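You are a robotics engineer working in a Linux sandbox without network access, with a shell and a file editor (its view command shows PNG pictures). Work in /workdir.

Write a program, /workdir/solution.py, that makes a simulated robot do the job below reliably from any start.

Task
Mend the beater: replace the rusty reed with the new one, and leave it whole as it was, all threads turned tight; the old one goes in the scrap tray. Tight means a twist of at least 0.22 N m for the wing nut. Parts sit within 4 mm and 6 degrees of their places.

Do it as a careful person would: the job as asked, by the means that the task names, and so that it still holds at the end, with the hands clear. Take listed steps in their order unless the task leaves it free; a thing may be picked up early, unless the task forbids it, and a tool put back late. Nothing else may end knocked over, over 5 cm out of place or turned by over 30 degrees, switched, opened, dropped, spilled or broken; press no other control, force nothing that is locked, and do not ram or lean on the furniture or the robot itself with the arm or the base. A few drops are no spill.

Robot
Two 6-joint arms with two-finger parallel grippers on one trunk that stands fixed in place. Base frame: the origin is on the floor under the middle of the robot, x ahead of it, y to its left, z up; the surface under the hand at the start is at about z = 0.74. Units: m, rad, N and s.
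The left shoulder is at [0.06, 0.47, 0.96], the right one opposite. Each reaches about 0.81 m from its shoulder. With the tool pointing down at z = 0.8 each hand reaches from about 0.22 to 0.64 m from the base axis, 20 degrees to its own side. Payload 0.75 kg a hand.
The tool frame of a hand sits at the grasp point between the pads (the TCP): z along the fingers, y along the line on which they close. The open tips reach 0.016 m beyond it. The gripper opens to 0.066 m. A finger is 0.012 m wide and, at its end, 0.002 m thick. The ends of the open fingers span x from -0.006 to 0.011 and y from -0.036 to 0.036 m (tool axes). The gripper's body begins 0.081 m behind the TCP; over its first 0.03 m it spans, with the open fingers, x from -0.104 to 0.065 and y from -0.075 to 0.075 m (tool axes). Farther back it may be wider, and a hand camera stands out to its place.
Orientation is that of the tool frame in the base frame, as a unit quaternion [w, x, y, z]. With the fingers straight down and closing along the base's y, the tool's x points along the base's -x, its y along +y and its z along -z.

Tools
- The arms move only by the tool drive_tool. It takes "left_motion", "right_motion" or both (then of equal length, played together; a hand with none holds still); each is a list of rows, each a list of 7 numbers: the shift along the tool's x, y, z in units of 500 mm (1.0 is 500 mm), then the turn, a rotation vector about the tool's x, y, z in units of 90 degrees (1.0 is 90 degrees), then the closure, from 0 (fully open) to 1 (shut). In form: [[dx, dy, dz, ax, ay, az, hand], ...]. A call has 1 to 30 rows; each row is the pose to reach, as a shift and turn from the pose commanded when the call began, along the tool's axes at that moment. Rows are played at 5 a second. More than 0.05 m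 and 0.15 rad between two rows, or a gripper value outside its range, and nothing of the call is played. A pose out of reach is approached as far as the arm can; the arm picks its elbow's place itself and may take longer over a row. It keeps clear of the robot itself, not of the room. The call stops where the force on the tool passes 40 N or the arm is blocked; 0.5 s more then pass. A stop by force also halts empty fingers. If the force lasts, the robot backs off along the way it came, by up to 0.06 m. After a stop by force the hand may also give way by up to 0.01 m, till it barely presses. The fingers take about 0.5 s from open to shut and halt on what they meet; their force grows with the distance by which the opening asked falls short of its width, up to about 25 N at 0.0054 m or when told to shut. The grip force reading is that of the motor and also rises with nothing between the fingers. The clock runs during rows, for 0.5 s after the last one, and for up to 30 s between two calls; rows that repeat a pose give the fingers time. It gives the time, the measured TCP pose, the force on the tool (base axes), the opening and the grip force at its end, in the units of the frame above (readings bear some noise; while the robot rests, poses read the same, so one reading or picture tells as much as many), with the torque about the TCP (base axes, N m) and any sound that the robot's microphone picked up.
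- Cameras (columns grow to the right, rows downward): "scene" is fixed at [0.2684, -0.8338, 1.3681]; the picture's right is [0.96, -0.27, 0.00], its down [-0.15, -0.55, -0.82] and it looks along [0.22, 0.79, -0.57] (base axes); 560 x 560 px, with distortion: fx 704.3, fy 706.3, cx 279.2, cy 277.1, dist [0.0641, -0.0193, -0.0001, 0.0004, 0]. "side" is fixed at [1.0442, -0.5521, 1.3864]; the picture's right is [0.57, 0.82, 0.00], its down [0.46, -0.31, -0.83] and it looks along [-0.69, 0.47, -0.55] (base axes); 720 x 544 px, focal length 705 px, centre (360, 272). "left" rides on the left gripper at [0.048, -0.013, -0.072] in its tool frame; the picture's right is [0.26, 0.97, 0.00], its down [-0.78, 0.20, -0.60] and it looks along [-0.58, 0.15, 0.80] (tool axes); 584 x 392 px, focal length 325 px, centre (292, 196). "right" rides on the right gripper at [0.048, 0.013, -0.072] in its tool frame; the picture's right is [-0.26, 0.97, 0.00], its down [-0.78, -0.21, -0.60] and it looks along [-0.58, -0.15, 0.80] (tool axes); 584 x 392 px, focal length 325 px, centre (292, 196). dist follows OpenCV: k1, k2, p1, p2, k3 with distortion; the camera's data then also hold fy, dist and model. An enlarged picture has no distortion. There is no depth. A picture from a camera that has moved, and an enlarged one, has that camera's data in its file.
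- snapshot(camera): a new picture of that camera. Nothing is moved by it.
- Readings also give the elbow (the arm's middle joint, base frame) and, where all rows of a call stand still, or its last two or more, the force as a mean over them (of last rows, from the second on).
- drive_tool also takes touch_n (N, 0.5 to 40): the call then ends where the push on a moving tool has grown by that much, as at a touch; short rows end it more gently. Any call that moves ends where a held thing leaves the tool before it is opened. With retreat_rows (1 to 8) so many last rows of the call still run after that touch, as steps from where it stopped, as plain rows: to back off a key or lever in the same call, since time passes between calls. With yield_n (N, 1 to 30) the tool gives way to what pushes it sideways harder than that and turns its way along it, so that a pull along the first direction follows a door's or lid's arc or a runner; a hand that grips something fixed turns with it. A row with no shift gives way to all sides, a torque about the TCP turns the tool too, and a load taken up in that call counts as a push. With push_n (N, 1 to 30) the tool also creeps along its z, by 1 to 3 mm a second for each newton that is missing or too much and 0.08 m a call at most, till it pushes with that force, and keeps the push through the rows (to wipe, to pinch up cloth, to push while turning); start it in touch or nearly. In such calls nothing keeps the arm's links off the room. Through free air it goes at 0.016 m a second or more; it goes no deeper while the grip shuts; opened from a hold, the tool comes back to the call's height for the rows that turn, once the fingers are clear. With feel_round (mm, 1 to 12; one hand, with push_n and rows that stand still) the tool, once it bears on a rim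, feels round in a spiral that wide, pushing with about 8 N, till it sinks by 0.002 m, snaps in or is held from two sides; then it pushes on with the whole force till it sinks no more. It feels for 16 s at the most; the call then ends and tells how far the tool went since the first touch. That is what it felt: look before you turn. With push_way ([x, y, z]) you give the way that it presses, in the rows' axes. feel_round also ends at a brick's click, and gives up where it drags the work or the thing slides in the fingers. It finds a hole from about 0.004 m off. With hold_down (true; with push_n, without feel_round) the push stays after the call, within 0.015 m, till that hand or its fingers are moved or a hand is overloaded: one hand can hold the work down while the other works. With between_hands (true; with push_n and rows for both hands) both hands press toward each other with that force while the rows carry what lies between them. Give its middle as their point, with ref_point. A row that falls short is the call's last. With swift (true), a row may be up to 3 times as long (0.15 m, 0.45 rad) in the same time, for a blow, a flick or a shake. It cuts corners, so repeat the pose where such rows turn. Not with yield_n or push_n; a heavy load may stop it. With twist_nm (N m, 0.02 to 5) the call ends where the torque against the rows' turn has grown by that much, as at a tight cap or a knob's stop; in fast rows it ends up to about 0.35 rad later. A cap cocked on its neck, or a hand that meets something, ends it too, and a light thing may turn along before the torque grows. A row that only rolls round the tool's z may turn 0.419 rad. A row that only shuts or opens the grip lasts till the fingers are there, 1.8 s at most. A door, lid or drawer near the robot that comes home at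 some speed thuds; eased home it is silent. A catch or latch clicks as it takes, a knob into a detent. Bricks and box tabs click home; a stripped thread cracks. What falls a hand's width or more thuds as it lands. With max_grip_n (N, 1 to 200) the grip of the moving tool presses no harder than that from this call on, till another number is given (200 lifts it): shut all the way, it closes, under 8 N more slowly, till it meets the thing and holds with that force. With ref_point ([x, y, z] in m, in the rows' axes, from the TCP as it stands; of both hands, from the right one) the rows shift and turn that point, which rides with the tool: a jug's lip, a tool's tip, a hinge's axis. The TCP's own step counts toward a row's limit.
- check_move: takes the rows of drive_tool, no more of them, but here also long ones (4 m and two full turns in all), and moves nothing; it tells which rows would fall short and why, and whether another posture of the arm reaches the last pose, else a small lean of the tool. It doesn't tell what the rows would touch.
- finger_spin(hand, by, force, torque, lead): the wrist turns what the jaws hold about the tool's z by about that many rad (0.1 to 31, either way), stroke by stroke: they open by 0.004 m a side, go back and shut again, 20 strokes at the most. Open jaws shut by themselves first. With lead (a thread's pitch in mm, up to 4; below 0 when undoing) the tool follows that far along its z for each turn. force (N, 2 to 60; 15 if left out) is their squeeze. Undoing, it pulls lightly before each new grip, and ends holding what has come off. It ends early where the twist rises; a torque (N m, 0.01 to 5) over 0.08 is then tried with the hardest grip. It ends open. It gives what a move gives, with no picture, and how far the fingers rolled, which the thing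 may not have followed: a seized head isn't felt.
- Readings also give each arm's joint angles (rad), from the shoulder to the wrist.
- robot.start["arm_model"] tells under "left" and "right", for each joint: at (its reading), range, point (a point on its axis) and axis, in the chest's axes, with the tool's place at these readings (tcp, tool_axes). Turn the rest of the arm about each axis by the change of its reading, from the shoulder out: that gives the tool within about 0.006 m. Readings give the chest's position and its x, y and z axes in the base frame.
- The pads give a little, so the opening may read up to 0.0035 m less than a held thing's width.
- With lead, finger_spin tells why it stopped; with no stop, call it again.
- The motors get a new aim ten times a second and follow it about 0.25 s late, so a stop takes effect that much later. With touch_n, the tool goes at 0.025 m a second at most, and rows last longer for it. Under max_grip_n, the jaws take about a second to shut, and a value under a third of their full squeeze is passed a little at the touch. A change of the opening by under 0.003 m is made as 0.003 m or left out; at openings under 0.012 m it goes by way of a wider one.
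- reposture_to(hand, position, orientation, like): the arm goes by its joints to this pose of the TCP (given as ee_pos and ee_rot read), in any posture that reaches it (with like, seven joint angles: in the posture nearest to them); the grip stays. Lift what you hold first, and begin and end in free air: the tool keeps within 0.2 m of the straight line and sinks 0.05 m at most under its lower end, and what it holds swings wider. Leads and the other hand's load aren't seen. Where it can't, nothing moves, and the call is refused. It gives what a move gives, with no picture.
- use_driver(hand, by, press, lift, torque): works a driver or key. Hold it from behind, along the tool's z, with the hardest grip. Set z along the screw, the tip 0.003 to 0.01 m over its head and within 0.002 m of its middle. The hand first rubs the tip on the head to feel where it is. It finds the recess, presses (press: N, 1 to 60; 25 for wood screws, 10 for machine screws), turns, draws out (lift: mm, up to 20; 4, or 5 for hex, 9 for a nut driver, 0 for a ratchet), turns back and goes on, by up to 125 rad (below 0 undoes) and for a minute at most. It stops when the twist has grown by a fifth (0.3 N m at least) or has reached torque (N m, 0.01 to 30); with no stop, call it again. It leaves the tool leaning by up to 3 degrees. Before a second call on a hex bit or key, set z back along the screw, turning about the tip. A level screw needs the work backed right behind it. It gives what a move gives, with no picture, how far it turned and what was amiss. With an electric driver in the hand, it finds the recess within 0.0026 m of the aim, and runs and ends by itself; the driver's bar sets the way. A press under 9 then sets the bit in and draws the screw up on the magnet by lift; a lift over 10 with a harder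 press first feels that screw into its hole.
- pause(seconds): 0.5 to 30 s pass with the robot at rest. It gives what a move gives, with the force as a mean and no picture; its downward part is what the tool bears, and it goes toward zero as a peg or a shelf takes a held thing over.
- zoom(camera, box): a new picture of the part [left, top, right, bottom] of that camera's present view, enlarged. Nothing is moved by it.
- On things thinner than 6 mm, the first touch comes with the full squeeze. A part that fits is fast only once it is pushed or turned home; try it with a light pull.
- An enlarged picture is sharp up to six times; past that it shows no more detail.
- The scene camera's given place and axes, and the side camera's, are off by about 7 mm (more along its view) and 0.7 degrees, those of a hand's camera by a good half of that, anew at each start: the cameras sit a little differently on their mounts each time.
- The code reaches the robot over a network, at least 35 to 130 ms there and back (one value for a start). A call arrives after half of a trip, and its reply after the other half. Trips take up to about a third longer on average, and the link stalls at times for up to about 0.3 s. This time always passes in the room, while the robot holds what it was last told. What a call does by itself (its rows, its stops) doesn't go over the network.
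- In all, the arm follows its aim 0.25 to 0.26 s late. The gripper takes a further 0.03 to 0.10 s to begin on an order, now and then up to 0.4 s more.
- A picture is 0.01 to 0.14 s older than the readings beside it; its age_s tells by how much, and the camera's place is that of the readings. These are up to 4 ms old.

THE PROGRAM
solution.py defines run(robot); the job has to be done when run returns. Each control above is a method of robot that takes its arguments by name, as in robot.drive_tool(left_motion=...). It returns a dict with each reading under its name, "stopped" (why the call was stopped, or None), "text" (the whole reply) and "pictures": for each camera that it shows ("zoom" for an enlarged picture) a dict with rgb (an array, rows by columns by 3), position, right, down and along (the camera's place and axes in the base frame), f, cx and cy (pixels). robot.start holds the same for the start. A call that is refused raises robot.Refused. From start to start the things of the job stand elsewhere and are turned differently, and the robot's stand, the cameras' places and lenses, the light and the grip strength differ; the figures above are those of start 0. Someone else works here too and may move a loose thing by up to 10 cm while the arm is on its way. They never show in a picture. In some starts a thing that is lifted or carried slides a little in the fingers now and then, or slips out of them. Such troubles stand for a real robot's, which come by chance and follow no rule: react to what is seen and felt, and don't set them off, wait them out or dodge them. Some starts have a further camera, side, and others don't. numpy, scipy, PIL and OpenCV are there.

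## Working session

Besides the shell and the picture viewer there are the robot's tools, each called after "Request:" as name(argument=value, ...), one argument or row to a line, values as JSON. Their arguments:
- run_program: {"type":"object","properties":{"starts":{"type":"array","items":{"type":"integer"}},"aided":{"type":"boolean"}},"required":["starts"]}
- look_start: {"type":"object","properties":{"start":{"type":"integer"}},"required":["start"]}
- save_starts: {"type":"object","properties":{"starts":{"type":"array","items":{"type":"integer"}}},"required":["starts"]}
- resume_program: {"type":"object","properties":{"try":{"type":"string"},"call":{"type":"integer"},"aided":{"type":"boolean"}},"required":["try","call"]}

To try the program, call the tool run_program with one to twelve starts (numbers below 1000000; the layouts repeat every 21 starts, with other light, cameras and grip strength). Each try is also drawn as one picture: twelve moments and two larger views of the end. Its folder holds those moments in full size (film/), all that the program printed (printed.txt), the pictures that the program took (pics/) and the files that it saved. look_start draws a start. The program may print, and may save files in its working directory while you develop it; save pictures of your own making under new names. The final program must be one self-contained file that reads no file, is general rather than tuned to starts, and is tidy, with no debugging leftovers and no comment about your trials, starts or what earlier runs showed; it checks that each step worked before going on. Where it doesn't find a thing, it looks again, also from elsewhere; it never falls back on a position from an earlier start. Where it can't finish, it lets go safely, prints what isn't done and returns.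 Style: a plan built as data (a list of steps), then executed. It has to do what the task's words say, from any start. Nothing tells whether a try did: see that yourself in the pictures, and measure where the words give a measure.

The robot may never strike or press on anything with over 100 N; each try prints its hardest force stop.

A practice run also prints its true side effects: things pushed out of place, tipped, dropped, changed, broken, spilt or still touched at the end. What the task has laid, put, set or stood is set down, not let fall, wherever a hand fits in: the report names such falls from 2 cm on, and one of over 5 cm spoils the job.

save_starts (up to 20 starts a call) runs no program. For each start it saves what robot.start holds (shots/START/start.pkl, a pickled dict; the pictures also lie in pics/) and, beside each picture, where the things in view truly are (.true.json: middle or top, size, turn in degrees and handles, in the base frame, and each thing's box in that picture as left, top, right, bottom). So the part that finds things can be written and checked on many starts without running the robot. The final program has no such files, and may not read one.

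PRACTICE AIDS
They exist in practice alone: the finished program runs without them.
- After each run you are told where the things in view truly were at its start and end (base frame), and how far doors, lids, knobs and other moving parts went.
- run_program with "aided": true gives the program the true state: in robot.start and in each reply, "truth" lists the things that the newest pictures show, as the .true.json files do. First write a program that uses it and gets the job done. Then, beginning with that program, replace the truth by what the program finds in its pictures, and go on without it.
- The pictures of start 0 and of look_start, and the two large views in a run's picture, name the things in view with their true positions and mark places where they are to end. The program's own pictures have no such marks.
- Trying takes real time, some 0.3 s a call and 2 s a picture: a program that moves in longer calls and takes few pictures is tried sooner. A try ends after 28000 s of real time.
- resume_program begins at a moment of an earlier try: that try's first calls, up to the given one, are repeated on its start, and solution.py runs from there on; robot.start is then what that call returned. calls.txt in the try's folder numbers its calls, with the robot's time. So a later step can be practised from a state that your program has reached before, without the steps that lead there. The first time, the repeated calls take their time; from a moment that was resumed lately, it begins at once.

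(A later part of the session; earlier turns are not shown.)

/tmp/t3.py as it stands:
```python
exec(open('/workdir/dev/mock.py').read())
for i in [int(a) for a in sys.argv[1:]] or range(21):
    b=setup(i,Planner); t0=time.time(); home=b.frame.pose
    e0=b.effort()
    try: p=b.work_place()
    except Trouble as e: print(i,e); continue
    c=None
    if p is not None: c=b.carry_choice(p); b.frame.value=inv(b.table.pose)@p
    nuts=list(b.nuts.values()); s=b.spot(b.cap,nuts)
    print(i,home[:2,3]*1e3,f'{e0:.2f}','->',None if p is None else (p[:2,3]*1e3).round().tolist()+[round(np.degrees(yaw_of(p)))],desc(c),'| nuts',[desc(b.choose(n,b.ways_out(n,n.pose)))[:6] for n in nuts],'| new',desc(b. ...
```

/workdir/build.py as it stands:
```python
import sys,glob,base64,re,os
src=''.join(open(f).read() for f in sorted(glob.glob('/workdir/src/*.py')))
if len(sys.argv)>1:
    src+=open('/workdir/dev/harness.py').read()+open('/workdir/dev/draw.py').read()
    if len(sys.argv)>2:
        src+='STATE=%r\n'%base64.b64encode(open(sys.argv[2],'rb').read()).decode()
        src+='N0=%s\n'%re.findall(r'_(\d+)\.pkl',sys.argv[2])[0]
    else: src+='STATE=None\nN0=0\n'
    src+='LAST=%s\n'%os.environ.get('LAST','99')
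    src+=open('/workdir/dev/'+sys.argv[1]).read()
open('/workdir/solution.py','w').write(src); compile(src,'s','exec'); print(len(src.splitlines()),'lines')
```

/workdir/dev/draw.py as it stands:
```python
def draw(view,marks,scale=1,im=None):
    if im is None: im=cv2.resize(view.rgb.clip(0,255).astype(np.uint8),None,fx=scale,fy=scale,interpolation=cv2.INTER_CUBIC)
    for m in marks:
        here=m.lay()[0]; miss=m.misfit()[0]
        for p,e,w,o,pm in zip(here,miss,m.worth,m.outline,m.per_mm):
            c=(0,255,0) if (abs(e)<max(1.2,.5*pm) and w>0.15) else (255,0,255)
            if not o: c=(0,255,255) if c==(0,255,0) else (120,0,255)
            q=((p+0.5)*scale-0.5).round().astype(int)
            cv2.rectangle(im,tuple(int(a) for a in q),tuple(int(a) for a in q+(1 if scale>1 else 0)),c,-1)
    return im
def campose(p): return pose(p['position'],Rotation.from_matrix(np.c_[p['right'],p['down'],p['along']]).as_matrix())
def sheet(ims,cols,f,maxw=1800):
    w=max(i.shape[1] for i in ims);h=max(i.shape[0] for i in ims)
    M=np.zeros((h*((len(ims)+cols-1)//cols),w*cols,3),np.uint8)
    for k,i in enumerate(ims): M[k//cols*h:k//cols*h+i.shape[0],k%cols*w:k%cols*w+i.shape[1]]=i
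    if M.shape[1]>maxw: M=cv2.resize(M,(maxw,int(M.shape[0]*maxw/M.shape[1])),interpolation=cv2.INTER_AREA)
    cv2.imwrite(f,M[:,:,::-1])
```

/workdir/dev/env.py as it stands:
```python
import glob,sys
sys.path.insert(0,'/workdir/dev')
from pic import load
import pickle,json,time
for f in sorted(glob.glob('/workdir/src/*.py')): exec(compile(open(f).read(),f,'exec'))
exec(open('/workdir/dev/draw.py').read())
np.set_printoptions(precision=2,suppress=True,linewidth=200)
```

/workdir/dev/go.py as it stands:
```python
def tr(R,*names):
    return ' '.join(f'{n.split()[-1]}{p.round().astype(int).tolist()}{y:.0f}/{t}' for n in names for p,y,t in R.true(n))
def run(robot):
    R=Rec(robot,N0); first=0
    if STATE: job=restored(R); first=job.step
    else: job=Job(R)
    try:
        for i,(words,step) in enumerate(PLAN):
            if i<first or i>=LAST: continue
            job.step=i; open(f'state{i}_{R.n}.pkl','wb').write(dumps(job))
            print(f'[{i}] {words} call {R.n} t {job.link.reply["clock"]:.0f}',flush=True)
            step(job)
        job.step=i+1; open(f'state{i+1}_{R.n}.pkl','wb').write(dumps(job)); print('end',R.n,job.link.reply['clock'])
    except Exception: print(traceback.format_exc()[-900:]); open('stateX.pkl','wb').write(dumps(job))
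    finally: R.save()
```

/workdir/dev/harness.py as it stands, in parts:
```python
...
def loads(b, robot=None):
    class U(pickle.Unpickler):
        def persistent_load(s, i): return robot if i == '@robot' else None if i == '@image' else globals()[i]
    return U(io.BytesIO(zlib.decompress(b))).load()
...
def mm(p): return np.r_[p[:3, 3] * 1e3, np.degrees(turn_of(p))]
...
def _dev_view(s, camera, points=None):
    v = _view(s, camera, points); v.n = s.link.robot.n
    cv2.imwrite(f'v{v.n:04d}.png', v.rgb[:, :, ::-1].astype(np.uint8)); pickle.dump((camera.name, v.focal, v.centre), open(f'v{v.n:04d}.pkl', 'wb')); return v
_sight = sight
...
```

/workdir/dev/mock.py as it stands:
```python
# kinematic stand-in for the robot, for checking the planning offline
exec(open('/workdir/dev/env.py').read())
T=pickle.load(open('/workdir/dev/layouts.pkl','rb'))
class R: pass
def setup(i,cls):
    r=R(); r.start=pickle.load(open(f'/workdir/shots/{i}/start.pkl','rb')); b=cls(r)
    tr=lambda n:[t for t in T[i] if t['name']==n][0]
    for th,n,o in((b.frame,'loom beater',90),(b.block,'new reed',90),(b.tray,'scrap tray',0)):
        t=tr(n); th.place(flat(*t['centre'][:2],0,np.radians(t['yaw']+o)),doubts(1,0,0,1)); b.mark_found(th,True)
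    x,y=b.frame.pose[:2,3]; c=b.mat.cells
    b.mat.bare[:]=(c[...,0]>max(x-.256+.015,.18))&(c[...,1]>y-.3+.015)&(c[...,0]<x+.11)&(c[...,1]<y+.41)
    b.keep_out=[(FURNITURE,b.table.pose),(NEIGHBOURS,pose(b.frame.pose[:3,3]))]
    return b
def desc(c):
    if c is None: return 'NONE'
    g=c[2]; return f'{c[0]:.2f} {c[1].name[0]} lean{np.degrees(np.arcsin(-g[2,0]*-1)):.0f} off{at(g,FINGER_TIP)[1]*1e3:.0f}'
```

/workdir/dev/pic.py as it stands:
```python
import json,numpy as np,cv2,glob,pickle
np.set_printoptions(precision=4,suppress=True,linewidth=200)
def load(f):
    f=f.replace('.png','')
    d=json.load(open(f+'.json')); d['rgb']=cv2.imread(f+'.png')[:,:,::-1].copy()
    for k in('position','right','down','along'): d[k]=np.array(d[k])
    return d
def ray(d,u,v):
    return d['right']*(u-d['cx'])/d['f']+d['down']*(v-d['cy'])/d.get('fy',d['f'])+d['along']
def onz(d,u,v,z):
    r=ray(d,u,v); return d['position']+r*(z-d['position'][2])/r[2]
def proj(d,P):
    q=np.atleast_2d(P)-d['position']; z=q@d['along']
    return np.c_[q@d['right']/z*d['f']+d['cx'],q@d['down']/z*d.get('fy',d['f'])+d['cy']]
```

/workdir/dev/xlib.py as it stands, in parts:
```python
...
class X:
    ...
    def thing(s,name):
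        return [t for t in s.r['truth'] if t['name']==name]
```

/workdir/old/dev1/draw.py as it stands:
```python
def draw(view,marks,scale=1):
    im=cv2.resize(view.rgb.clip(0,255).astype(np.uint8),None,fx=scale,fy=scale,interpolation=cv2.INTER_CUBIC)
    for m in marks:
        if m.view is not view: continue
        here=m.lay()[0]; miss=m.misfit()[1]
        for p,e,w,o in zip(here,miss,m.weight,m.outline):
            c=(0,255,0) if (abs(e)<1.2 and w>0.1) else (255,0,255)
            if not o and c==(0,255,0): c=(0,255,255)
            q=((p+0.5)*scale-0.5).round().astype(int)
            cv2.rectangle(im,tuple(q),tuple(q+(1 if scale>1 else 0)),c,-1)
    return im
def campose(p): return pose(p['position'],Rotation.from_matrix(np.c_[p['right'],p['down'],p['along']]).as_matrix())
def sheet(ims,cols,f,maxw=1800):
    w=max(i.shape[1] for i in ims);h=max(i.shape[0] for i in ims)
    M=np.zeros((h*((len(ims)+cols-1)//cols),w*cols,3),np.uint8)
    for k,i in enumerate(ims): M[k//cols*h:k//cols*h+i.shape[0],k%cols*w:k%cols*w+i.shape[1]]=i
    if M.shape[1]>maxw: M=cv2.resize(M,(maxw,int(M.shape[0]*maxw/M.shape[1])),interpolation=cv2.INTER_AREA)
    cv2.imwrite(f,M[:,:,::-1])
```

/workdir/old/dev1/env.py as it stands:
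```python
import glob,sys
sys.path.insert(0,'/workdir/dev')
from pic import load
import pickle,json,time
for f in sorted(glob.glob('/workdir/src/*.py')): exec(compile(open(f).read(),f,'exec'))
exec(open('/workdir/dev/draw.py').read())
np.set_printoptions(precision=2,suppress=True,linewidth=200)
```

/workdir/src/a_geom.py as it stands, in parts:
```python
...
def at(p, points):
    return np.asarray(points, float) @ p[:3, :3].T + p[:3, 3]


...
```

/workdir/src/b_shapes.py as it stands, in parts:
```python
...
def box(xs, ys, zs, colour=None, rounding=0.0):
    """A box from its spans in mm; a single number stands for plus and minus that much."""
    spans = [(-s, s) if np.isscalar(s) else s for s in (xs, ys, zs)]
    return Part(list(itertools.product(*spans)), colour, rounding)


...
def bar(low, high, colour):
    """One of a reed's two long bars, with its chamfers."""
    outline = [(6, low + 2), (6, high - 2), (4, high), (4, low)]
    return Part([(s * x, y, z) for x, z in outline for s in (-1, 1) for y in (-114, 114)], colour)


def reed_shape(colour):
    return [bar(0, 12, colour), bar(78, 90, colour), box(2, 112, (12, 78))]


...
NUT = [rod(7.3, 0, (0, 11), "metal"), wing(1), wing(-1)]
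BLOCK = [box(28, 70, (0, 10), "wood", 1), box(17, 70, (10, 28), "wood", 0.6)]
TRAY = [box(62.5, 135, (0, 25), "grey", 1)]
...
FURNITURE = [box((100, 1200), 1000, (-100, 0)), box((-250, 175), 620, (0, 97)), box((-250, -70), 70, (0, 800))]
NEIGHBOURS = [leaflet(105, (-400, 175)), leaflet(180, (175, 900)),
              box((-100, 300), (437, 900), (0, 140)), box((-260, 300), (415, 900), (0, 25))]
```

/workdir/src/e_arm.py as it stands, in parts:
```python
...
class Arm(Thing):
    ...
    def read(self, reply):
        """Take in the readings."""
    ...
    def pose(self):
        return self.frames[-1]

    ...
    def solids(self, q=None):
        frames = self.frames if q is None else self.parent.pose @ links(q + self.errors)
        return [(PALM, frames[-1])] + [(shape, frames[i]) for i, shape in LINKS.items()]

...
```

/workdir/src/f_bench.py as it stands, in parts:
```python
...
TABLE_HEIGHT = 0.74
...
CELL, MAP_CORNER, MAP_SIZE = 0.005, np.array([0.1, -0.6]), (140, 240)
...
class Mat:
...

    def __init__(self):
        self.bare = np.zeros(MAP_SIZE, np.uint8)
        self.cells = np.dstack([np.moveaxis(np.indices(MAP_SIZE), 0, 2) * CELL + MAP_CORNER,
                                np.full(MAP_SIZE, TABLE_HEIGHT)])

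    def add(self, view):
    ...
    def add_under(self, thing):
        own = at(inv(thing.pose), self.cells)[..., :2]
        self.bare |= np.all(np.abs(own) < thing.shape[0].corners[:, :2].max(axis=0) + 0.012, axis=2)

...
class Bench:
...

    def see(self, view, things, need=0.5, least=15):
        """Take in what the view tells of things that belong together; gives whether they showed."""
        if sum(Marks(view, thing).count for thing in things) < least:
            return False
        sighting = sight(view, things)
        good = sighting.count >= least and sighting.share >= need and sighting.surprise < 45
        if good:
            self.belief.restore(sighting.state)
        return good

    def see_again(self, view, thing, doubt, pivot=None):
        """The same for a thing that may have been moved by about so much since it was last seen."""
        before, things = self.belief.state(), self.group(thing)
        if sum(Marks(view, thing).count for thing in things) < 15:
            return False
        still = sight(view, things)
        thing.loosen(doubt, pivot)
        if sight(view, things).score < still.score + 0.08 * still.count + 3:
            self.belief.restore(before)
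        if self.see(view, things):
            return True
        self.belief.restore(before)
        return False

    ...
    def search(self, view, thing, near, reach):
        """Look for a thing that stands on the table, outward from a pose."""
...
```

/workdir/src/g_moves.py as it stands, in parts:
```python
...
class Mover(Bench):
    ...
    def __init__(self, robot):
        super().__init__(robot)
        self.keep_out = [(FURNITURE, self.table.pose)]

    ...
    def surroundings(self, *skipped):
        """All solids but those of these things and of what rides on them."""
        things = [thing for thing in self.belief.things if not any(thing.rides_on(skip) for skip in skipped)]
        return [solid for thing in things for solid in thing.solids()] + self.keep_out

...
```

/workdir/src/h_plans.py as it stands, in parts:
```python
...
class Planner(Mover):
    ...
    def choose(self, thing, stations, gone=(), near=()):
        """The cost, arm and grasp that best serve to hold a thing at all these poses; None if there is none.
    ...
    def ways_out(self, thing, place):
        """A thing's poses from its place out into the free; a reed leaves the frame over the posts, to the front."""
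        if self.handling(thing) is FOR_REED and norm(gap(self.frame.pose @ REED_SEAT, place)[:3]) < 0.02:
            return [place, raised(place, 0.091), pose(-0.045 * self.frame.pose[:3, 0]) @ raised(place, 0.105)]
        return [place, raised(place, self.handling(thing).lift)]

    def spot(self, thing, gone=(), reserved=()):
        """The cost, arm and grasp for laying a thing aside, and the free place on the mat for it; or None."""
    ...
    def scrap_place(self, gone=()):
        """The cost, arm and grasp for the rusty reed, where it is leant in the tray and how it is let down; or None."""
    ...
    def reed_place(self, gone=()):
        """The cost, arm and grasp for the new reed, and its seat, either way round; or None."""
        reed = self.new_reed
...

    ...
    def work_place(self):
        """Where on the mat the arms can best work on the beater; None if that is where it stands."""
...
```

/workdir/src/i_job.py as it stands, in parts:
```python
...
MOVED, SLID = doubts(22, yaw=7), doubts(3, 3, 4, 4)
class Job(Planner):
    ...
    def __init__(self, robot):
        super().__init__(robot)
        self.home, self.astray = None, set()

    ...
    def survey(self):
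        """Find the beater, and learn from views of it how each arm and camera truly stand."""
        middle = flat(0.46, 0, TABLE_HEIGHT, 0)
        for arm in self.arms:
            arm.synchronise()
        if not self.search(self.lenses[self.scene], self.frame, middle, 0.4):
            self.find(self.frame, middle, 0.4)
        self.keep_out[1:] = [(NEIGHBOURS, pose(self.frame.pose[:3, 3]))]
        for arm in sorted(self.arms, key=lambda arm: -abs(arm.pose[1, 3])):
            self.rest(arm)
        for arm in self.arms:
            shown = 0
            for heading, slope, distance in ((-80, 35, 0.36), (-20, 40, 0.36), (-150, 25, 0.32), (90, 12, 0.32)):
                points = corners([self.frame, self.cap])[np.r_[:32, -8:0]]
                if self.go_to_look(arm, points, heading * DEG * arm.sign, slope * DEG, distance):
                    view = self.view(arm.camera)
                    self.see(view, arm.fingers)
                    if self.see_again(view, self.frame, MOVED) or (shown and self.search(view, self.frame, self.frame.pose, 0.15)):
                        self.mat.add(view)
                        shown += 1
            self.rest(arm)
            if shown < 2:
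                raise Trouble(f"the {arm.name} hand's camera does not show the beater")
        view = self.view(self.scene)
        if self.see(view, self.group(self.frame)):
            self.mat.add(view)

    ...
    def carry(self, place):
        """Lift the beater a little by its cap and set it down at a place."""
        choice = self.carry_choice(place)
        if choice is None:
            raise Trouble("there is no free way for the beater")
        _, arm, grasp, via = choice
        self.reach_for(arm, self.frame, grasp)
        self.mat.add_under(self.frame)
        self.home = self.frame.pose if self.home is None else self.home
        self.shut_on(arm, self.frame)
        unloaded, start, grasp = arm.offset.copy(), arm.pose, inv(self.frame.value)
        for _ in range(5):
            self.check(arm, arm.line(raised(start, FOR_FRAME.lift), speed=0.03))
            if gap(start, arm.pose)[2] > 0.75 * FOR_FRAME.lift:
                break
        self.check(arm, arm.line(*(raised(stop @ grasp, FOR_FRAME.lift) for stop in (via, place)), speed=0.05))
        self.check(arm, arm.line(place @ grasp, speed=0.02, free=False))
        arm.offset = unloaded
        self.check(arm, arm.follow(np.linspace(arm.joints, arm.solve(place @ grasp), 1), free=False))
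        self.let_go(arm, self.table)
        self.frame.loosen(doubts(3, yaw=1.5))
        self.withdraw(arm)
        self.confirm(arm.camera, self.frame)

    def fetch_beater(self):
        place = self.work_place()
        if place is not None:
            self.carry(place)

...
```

View /tmp/m.png

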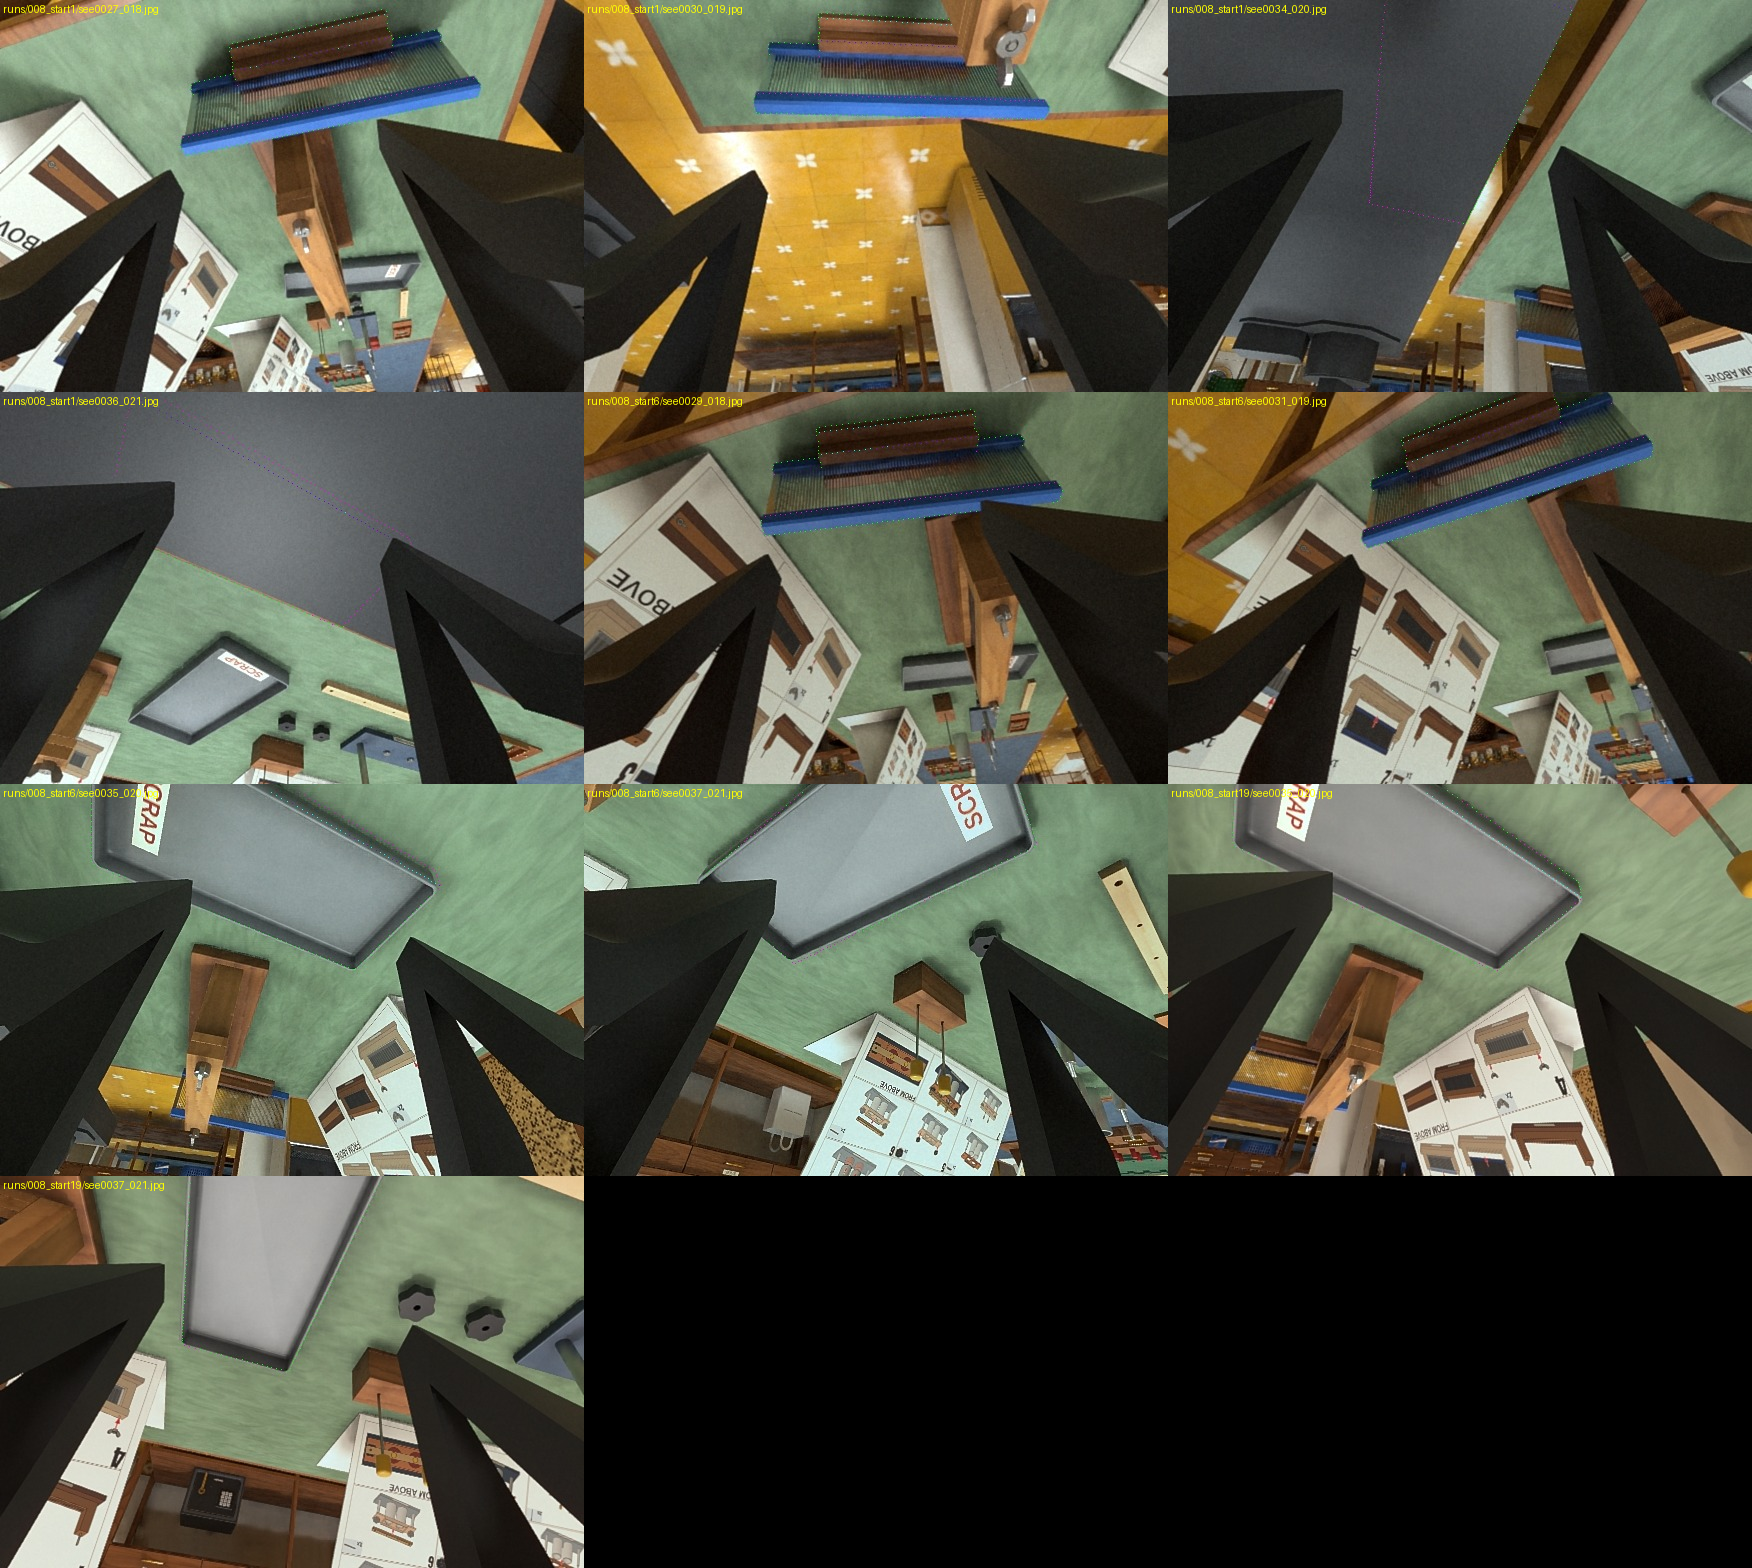

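```bash
cd /workdir && cat dev/shapefit.py; python - <<'E'
import cv2,numpy as np
a=cv2.imread('runs/008_start6/see0029_018.jpg')[0:170,150:500]; b=cv2.imread('runs/008_start6/see0035_020.jpg')[0:200,80:460]; c=cv2.imread('runs/008_start1/see0030_019.jpg')[0:140,150:500]
M=np.zeros((3*540,1520,3),np.uint8); y=0
for i in (a,c,b):
    i=cv2.resize(i,None,fx=4 if i is not b else 2,fy=4 if i is not b else 2,interpolation=cv2.INTER_CUBIC); M[y:y+i.shape[0],:i.shape[1]]=i[:1620-y]; y+=i.shape[0]
cv2.imwrite('/tmp/m.png',M)
E
```

```text
# bundle adjustment of shape parameters; views: list of (View, [(name, Body)]) ; make(params)->dict name->shape
def edge_ids(part):
    out={}
    for k,e in enumerate(part.edges):
        i=np.argmin(np.linalg.norm(part.corners-e[0],axis=1)); j=np.argmin(np.linalg.norm(part.corners-e[1],axis=1)); out[k]=(i,j)
    return out
def point_rates(m,name,shapes0,shapesP):
    # how each mark's point moves with each parameter
    out=np.zeros((m.count,len(shapesP),3)); sh=shapes0[name]
    for pi,part in enumerate(sh):
        idx=np.flatnonzero(m.part==pi)
        if not len(idx): continue
        ids=edge_ids(part); a=part.edges[:,0]; b=part.edges[:,1]; u=unit(b-a)
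        d=m.points[idx][:,None]-a; t=np.sum(d*u,2); dist=np.linalg.norm(d-t[...,None]*u,axis=2)+np.abs(np.abs(m.along[idx]@u.T)-1)
        e=dist.argmin(1); s=t[np.arange(len(idx)),e]/np.linalg.norm(b-a,axis=1)[e]
        I=np.array([ids[k] for k in e]); n1=part.edges[e,2]; n2=part.edges[e,3]
        for k,S in enumerate(shapesP):
            dc=S[name][pi].corners-part.corners
            out[idx,k]=dc[I[:,0]]*(1-s[:,None])+dc[I[:,1]]*s[:,None]+(S[name][pi].rounding-part.rounding)*(np.where(m.outline[idx,None],m.side[idx],unit(n1+n2))-n1-n2)
    return out/0.01
def shapefit(groups,make,params,sig,rounds=5,reach=3):
    names=list(params); p0=dict(params)
    for it in range(rounds):
        S0=make(params); SP=[make({**params,n:params[n]+0.01}) for n in names]
        H=np.diag([1/sig.get(n,2.)**2 for n in names]); g=np.array([(p0[n]-params[n])/sig.get(n,2.)**2 for n in names]); allm=[]
        for views,bodies,pri in groups:
            for n,b in bodies: b.shape=S0[n]
            bs=[b for n,b in bodies]; nm={b:n for n,b in bodies}
            marks=fit(views,bs,(reach+2,reach,reach),priors=pri); allm.append(marks)
            free=[b for b in dict.fromkeys([*bs,*(v.camera for v in views)]) if b.doubt.any()]
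            N=6*len(free); A=np.zeros((N+len(names),)*2); r=np.zeros(len(A))
            st=np.concatenate([1/np.maximum(b.doubt,1e-7)**2 for b in free]); A[:N,:N]=np.diag(st); r[:N]=st*np.concatenate([gap(b.pose,pri[b]) for b in free])
            for m in marks:
                pts,miss,rate=m.misfit(); J=np.zeros((m.count,len(A)))
                for mv,sg in((m.body,1),(m.view.camera,-1)):
                    if mv in free: k=6*free.index(mv); J[:,k:k+6]=sg*np.c_[rate,np.cross(pts-mv.pose[:3,3],rate)]
                J[:,N:]=np.einsum('pkj,pj->pk',point_rates(m,nm[m.body],S0,SP),rate@m.body.pose[:3,:3])
                w=0.5*m.weight/(1+(miss/(0.4*reach))**2)**2
                A+=J.T@(J*w[:,None]); r-=J.T@(miss*w)
            K=np.linalg.solve(A[:N,:N],A[:N,N:]); H+=A[N:,N:]-A[N:,:N]@K; g+=r[N:]-K.T@r[:N]
        d=np.linalg.solve(H,g)
        for n,x in zip(names,d): params[n]+=x
        print(it,np.round(np.mean([support(m)[1] for m in allm]),3),{n:round(float(params[n]),2) for n in names})
    print('sd',dict(zip(names,np.sqrt(np.diag(np.linalg.inv(H))).round(2).tolist())))
    return allm
```

View /tmp/m.png

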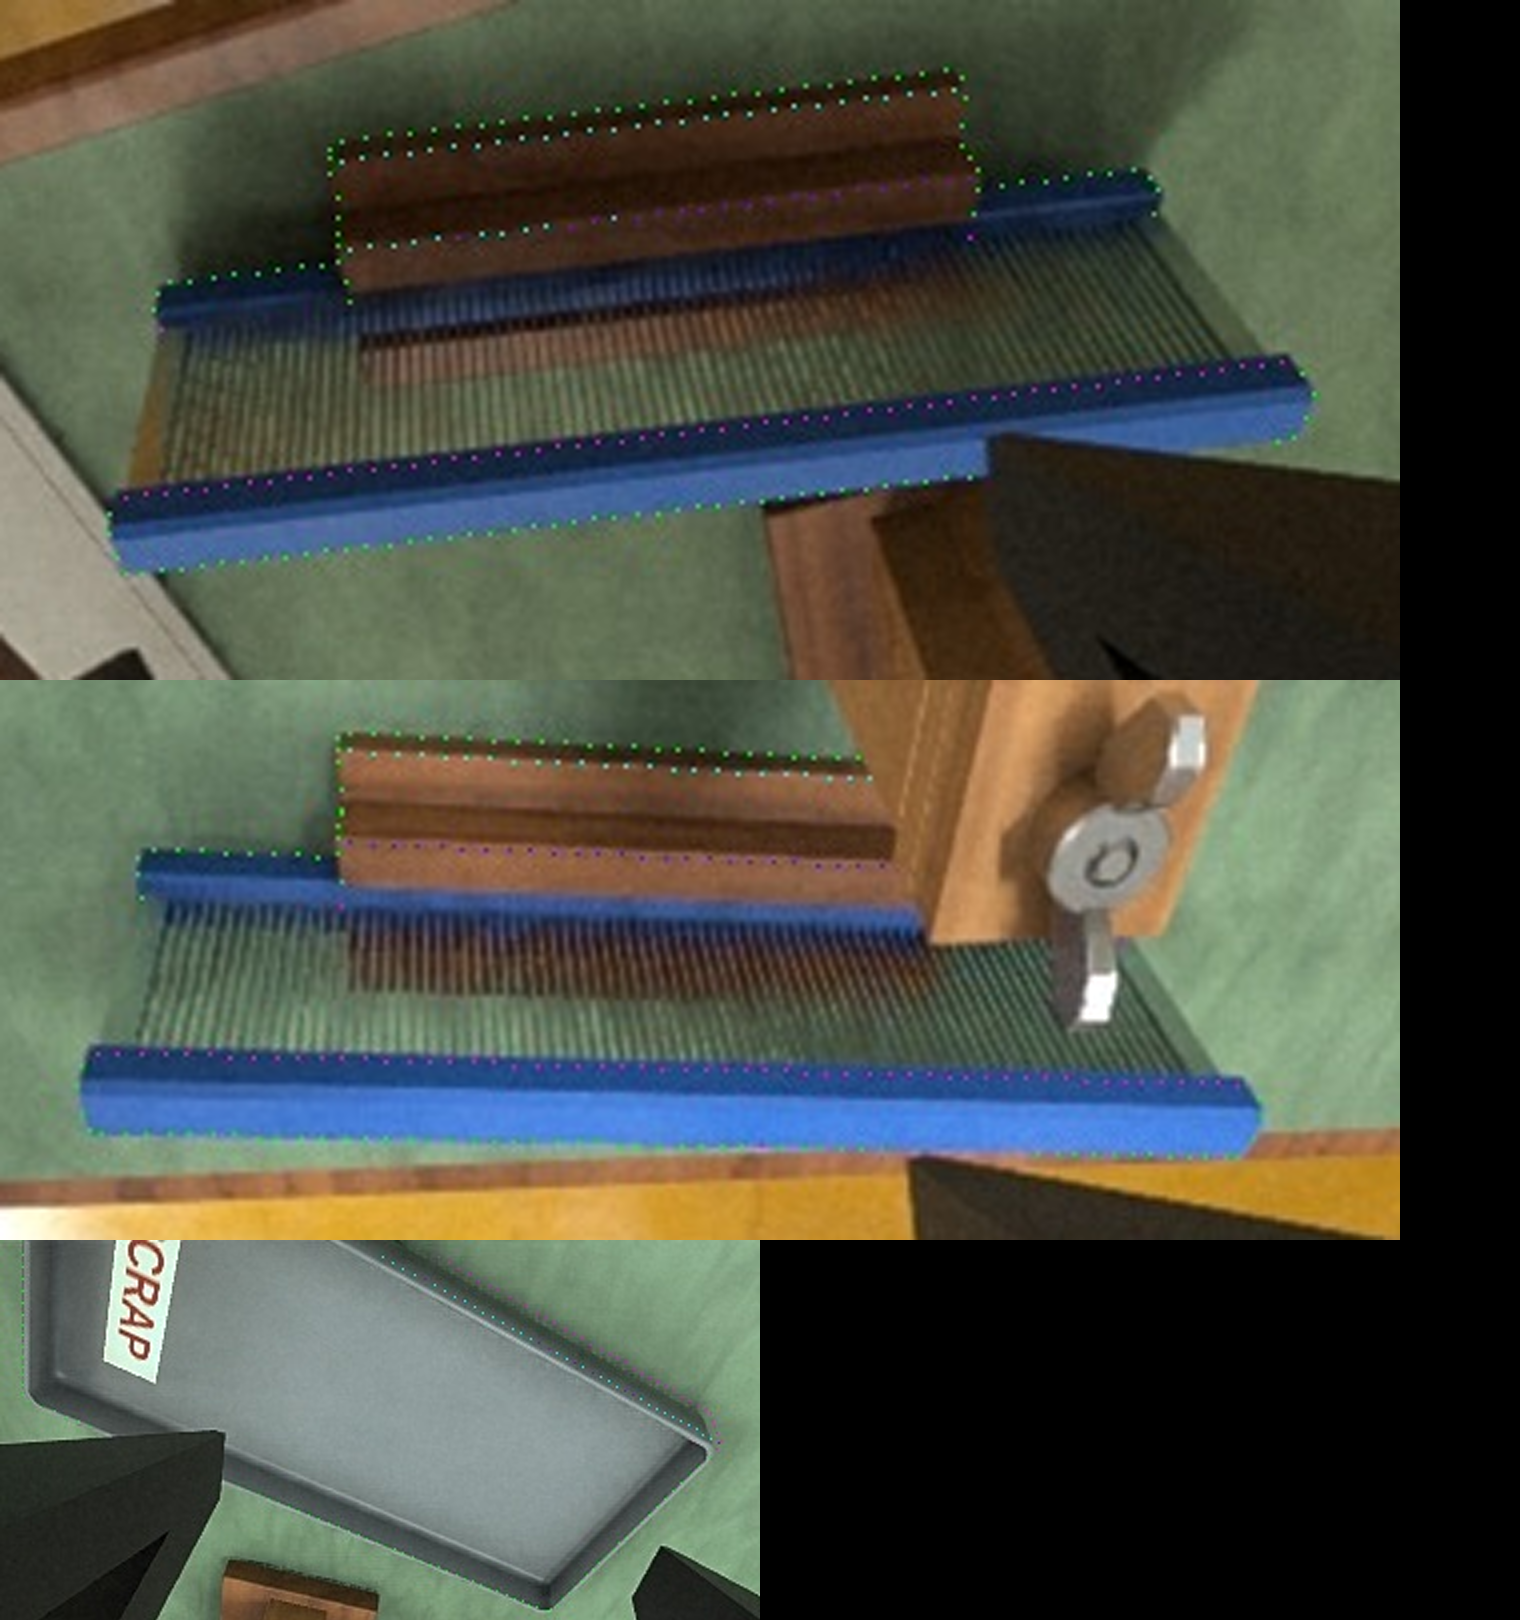

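```bash
cd /workdir && cat > /tmp/t12.py <<'E'
exec(open('/workdir/dev/env.py').read()); exec(open('/workdir/dev/harness.py').read())
b=loads(open(sys.argv[1],'rb').read())
im=np.dstack([b.mat.bare*60,b.mat.bare*160,b.mat.bare*60]).astype(np.uint8); im=cv2.resize(im,None,fx=5,fy=5,interpolation=cv2.INTER_NEAREST)
for t in b.belief.things:
    if t.found and t.shape and t not in b.arms and t.name!='finger':
        for p in t.shape:
            q=((at(t.pose,p.corners)[:,:2]-MAP_CORNER)/CELL*5+2)[:,::-1].astype(np.int32); cv2.polylines(im,[cv2.convexHull(q)],True,(255,255,255),1)
        print(t.name,mm(t.pose))
cv2.imwrite('/tmp/m.png',im[::-1,::-1])
E
python /tmp/t12.py runs/008_start6/stateX.pkl; cat runs/008_start6/printed.txt | tail -20
```

```text
beater [410.78  44.96 738.95   0.     0.    -0.23]
cap [410.81  44.96 849.95   0.     0.    -0.23]
left nut [411.3  173.96 873.95   0.     0.    -0.23]
right nut [410.25 -84.04 873.95   0.     0.    -0.23]
rusty reed [410.78  44.96 768.95   0.     0.    -0.23]
reed block [ 470.32 -187.13  738.95    0.      0.     79.66]
new reed [ 470.41 -187.16  749.13   -0.49    0.01   79.59]
scrap tray [427.36 320.8  738.95   0.     0.    79.98]
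[0] find the beater call 0 t 0
[ WARN:0@14.253] global loadsave.cpp:1063 imwrite_ Unsupported depth image for selected encoder is fallbacked to CV_8U.
[1] find the new reed call 26 t 74
[2] find the scrap tray call 32 t 81
[3] bring the beater within reach call 38 t 105
Traceback (most recent call last):
  File "solution.py", line 1591, in run
    step(job)
    ~~~~^^^^^
  File "solution.py", line 1395, in fetch_beater
    place = self.work_place()
  File "solution.py", line 1224, in work_place
    raise Trouble("there is no place where the arms reach all parts of the beater")
<run_path>.Trouble: there is no place where the arms reach all parts of the beater
```

View /tmp/m.png

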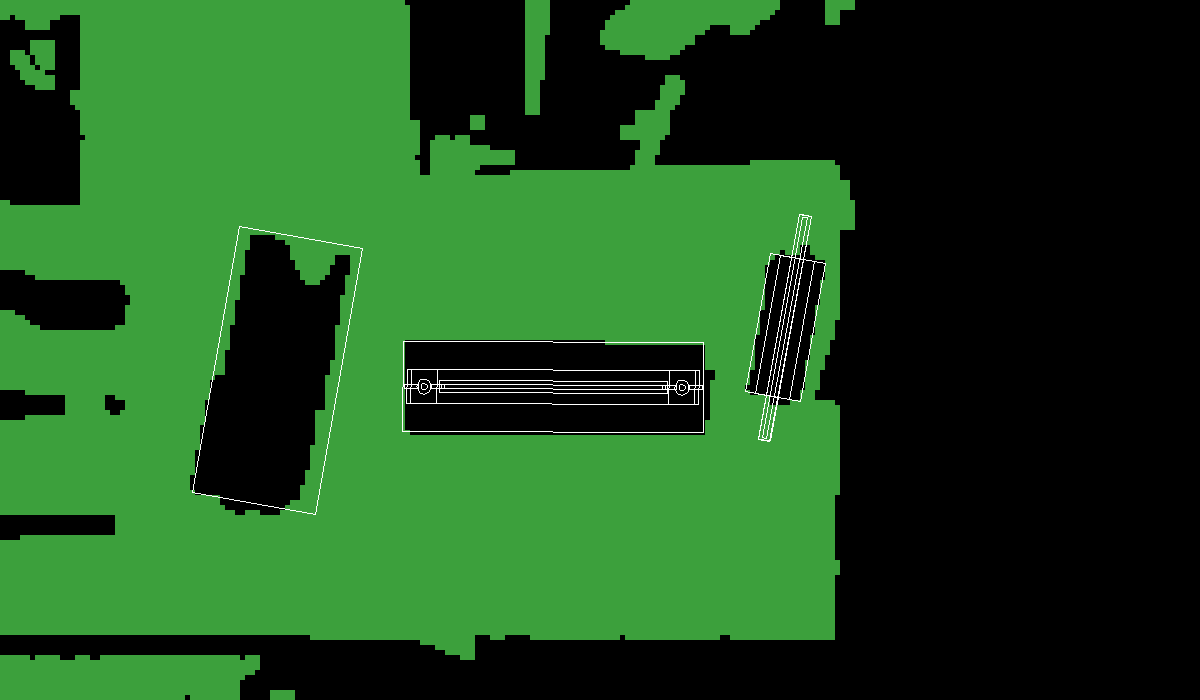

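```bash
cd /workdir && python - <<'E'
p='src/i_job.py'; s=open(p).read()
s=s.replace('''        self.mat.add_under(self.frame)
        self.home''','''        self.home''')
s=s.replace('''    def fetch_beater(self):
''','''    def fetch_beater(self):
        self.mat.add_under(self.frame)
''')
s=s.replace('''                    if self.see_again(view, self.frame, MOVED) or (shown and self.search(view, self.frame, self.frame.pose, 0.15)):
''','''                    if self.see_again(view, self.frame, MOVED, need=0.82):
''')
open(p,'w').write(s)
p='src/f_bench.py'; s=open(p).read()
s=s.replace('def see_again(self, view, thing, doubt, pivot=None):','def see_again(self, view, thing, doubt, pivot=None, need=0.6):')
s=s.replace('''        if self.see(view, things):
            return True''','''        if self.see(view, things, need):
            return True''')
s=s.replace('def see(self, view, things, need=0.5, least=15):','def see(self, view, things, need=0.6, least=15):')
open(p,'w').write(s)
p='src/b_shapes.py'; s=open(p).read()
s=s.replace('bar(0, 12, colour), bar(78, 90, colour), box(2, 112, (12, 78))','bar(0, 14, colour), bar(76, 90, colour), box(2, 112, (14, 76))')
s=s.replace('box(17, 70, (10, 28)','box(18.5, 70, (10, 28)')
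open(p,'w').write(s)
E
cat > /tmp/t13.py <<'E'
exec(open('/workdir/dev/mock.py').read()); exec(open('/workdir/dev/harness.py').read())
b=loads(open(sys.argv[1],'rb').read()); b.mat.add_under(b.frame); nuts=list(b.nuts.values())
print([desc(b.choose(n,b.ways_out(n,n.pose))) for n in nuts],desc(b.reed_place(nuts+[b.cap,b.old_reed])),desc(b.scrap_place(nuts+[b.cap])),desc(b.spot(b.cap,nuts)))
t0=time.time();p=b.work_place(); print(None if p is None else mm(p),time.time()-t0)
E
python /tmp/t13.py runs/008_start6/stateX.pkl; python /tmp/t3.py 2>&1 | tail -22
```

```text
0 [ 510. -155.] inf -> [350.0, -110.0, 10] 0.00 r lean-0 off0 | nuts ['0.00 l', '0.00 r'] | new 0.00 r lean-0 off0 | old 0.21 l lean-24 off20 | cap 0.02 r lean-12 off0 [ 455. -110.] 10 4s
1 [ 510. -105.] inf -> [350.0, -30.0, 0] 0.04 r lean-12 off0 | nuts ['0.00 l', '0.00 r'] | new 0.00 r lean-0 off0 | old 0.05 l lean-18 off0 | cap 0.08 r lean-18 off0 [455. -70.] 0 4s
2 [ 460. -105.] inf -> [350.0, -105.0, 10] 0.00 r lean-0 off0 | nuts ['0.00 l', '0.00 r'] | new 0.00 r lean-0 off0 | old 0.16 l lean-24 off20 | cap 0.03 r lean-12 off0 [ 455. -105.] 10 4s
3 [460.  45.] 0.64 -> [350.0, 45.0, 0] 0.04 l lean-12 off0 | nuts ['0.00 l', '0.00 r'] | new 0.05 r lean-18 off0 | old 0.00 l lean-0 off0 | cap 0.09 l lean-18 off0 [455.  65.] 0 6s
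4 [460. -55.] 0.69 -> [390.0, -25.0, 0] 0.02 r lean-12 off0 | nuts ['0.00 l', '0.00 r'] | new 0.02 r lean-12 off0 | old 0.10 l lean-18 off0 | cap 0.01 r lean-6 off0 [290. -45.] 0 6s
5 [460.  45.] 0.56 -> [360.0, 15.0, 0] 0.04 l lean-12 off0 | nuts ['0.00 l', '0.00 r'] | new 0.02 r lean-12 off0 | old 0.01 l lean-6 off0 | cap 0.01 l lean-6 off0 [260.  15.] 0 7s
6 [410.  45.] 0.14 -> None NONE | nuts ['0.00 l', '0.00 r'] | new 0.12 r lean-24 off20 | old 0.01 l lean-6 off0 | cap 0.01 l lean-6 off0 [305.  45.] 0 3s
7 [410.  45.] 0.27 -> None NONE | nuts ['0.00 l', '0.00 r'] | new 0.25 r lean-24 off0 | old 0.01 l lean-6 off0 | cap 0.01 l lean-6 off0 [305.  45.] 0 3s
8 [460.  45.] 0.56 -> [350.0, 30.0, 0] 0.04 l lean-12 off0 | nuts ['0.00 l', '0.00 r'] | new 0.05 r lean-18 off0 | old 0.00 l lean-0 off0 | cap 0.08 l lean-18 off0 [455.  70.] 0 8s
9 [ 460. -155.] inf -> [350.0, -125.0, 20] 0.00 r lean-0 off0 | nuts ['0.00 l', '0.00 r'] | new 0.00 r lean-0 off0 | old 0.27 l lean-30 off20 | cap 0.05 r lean-6 off0 [ 470. -125.] 20 5s
10 [ 460. -105.] inf -> [350.0, -105.0, 10] 0.00 r lean-0 off0 | nuts ['0.00 l', '0.00 r'] | new 0.00 r lean-0 off0 | old 0.26 l lean-24 off20 | cap 0.03 r lean-12 off0 [ 455. -105.] 10 6s
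11 [460. -55.] 0.70 -> [360.0, -10.0, 0] 0.02 r lean-12 off0 | nuts ['0.00 l', '0.00 r'] | new 0.01 r lean-6 off0 | old 0.12 l lean-12 off20 | cap 0.01 r lean-6 off0 [260. -10.] 0 9s
12 [460.  45.] 0.56 -> [350.0, 45.0, 0] 0.04 l lean-12 off0 | nuts ['0.00 l', '0.00 r'] | new 0.05 r lean-18 off0 | old 0.00 l lean-0 off0 | cap 0.09 l lean-18 off0 [455.  65.] 0 8s
13 [ 460. -105.] inf -> [350.0, -90.0, 20] 0.00 r lean-0 off0 | nuts ['0.00 l', '0.00 r'] | new 0.00 r lean-0 off0 | old 0.20 l lean-18 off20 | cap 0.08 r lean-12 off0 [ 470. -110.] 20 6s
14 [ 560. -155.] inf -> [370.0, -155.0, 0] 0.09 r lean-24 off0 | nuts ['0.00 r', '0.00 r'] | new 0.00 r lean-0 off0 | old 0.76 l lean24 off60 | cap 0.00 r lean-0 off0 [ 470. -155.] 0 16s
15 [460.  45.] 0.56 -> [360.0, 15.0, 0] 0.04 l lean-12 off0 | nuts ['0.00 l', '0.00 r'] | new 0.02 r lean-12 off0 | old 0.01 l lean-6 off0 | cap 0.01 l lean-6 off0 [260.  15.] 0 8s
16 [460. -55.] 0.70 -> [350.0, -55.0, 0] 0.02 r lean-12 off0 | nuts ['0.00 l', '0.00 r'] | new 0.00 r lean-0 off0 | old 0.09 l lean-24 off0 | cap 0.07 r lean-18 off0 [455. -75.] 0 8s
17 [ 460. -105.] inf -> [350.0, -45.0, -10] 0.00 r lean-0 off0 | nuts ['0.00 l', '0.00 r'] | new 0.00 r lean-0 off0 | old 0.08 l lean-18 off20 | cap 0.06 r lean-18 off0 [455. -65.] -10 6s
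18 [410.  -5.] 0.18 -> None NONE | nuts ['0.00 l', '0.00 r'] | new 0.05 r lean-12 off20 | old 0.07 l lean-18 off0 | cap 0.06 l lean-18 off0 [305.  -5.] 0 3s
19 [460. -55.] 0.70 -> [380.0, 5.0, 0] 0.02 r lean-12 off0 | nuts ['0.00 l', '0.00 r'] | new 0.04 r lean-12 off0 | old 0.03 l lean-12 off0 | cap 0.02 l lean-12 off0 [275.   5.] 0 8s
20 [460. -55.] 0.70 -> [370.0, -25.0, 0] 0.02 r lean-12 off0 | nuts ['0.00 l', '0.00 r'] | new 0.01 r lean-6 off0 | old 0.05 l lean-18 off0 | cap 0.01 r lean-6 off0 [260. -25.] 0 8sTraceback (most recent call last):
  File "/tmp/t13.py", line 2, in <module>
    b=loads(open(sys.argv[1],'rb').read()); b.mat.add_under(b.frame); nuts=list(b.nuts.values())
                                            ~~~~~~~~~~~~~~~^^^^^^^^^
  File "/workdir/src/f_bench.py", line 29, in add_under
    own = at(inv(thing.pose), self.cells)[..., :2]
          ~~^^^^^^^^^^^^^^^^^^^^^^^^^^^^^
  File "/workdir/src/a_geom.py", line 50, in at
    return np.asarray(points, float) @ p[:3, :3].T + p[:3, 3]
           ~~~~~~~~~~~~~~~~~~~~~~~~~~^~~~~~~~~~~~~
ValueError: matmul: Input operand 0 does not have enough dimensions (has 0, gufunc core with signature (n?,k),(k,m?)->(n?,m?) requires 1)
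```

```bash
cd /workdir && python - <<'E'
p='src/f_bench.py'; s=open(p).read()
s=s.replace('''    def __init__(self):
        self.bare = np.zeros(MAP_SIZE, np.uint8)
        self.cells = np.dstack([np.moveaxis(np.indices(MAP_SIZE), 0, 2) * CELL + MAP_CORNER,
                                np.full(MAP_SIZE, TABLE_HEIGHT)])
''','''    cells = np.dstack([np.moveaxis(np.indices(MAP_SIZE), 0, 2) * CELL + MAP_CORNER, np.full(MAP_SIZE, TABLE_HEIGHT)])

    def __init__(self):
        self.bare = np.zeros(MAP_SIZE, np.uint8)
''')
open(p,'w').write(s)
E
sed -i 's/b.mat.add_under/b.mat.__dict__.pop("cells",0); b.mat.add_under/' /tmp/t13.py; python /tmp/t13.py runs/008_start6/stateX.pkl; sed -i 's/v.rgb\[:, :, ::-1\].astype(np.uint8)/v.rgb[:, :, ::-1].astype(np.uint8)/' dev/harness.py; grep -n imwrite dev/*.py | head
```

```text
['0.00 l lean-0 off0', '0.00 r lean-0 off0'] 0.12 r lean-24 off20 0.01 l lean-6 off0 NONE
dev/draw.py:17:    cv2.imwrite(f,M[:,:,::-1])
dev/harness.py:38:    cv2.imwrite(f'v{v.n:04d}.png', v.rgb[:, :, ::-1].astype(np.uint8)); pickle.dump((camera.name, v.focal, v.centre), open(f'v{v.n:04d}.pkl', 'wb')); return v
dev/harness.py:51:    cv2.imwrite(tag + '.jpg', draw(view, g.marks)[:, :, ::-1], [1, 92]); s.belief.restore(st)Traceback (most recent call last):
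  File "/tmp/t13.py", line 4, in <module>
    t0=time.time();p=b.work_place(); print(None if p is None else mm(p),time.time()-t0)
                     ~~~~~~~~~~~~^^
  File "/workdir/src/h_plans.py", line 173, in work_place
    raise Trouble("there is no place where the arms reach all parts of the beater")
Trouble: there is no place where the arms reach all parts of the beater
```

```bash
cd /workdir && python - <<'E'
p='src/g_moves.py'; s=open(p).read()
s=s.replace("self.keep_out = [(FURNITURE, self.table.pose)]","self.keep_out = []")
s=s.replace("for solid in thing.solids()] + self.keep_out","for solid in thing.solids()] + [(FURNITURE, self.table.pose)] + self.keep_out")
open(p,'w').write(s)
p='src/i_job.py'; s=open(p).read()
s=s.replace("self.keep_out[1:] = [(NEIGHBOURS, pose(self.frame.pose[:3, 3]))]","self.keep_out = [(NEIGHBOURS, pose(self.frame.pose[:3, 3]))]")
open(p,'w').write(s)
E
sed -i 's/b.keep_out=\[(FURNITURE,b.table.pose),/b.keep_out=[/' dev/mock.py
sed -i 's/b.mat.add_under/b.keep_out=b.keep_out[1:]; b.mat.add_under/' /tmp/t13.py;  python /tmp/t13.py runs/008_start6/stateX.pkl; python build.py go.py
```

```text
['0.00 l lean-0 off0', '0.00 r lean-0 off0'] 0.12 r lean-24 off20 0.01 l lean-6 off0 0.01 l lean-6 off0
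None 0.9913654327392578
1636 lines
```

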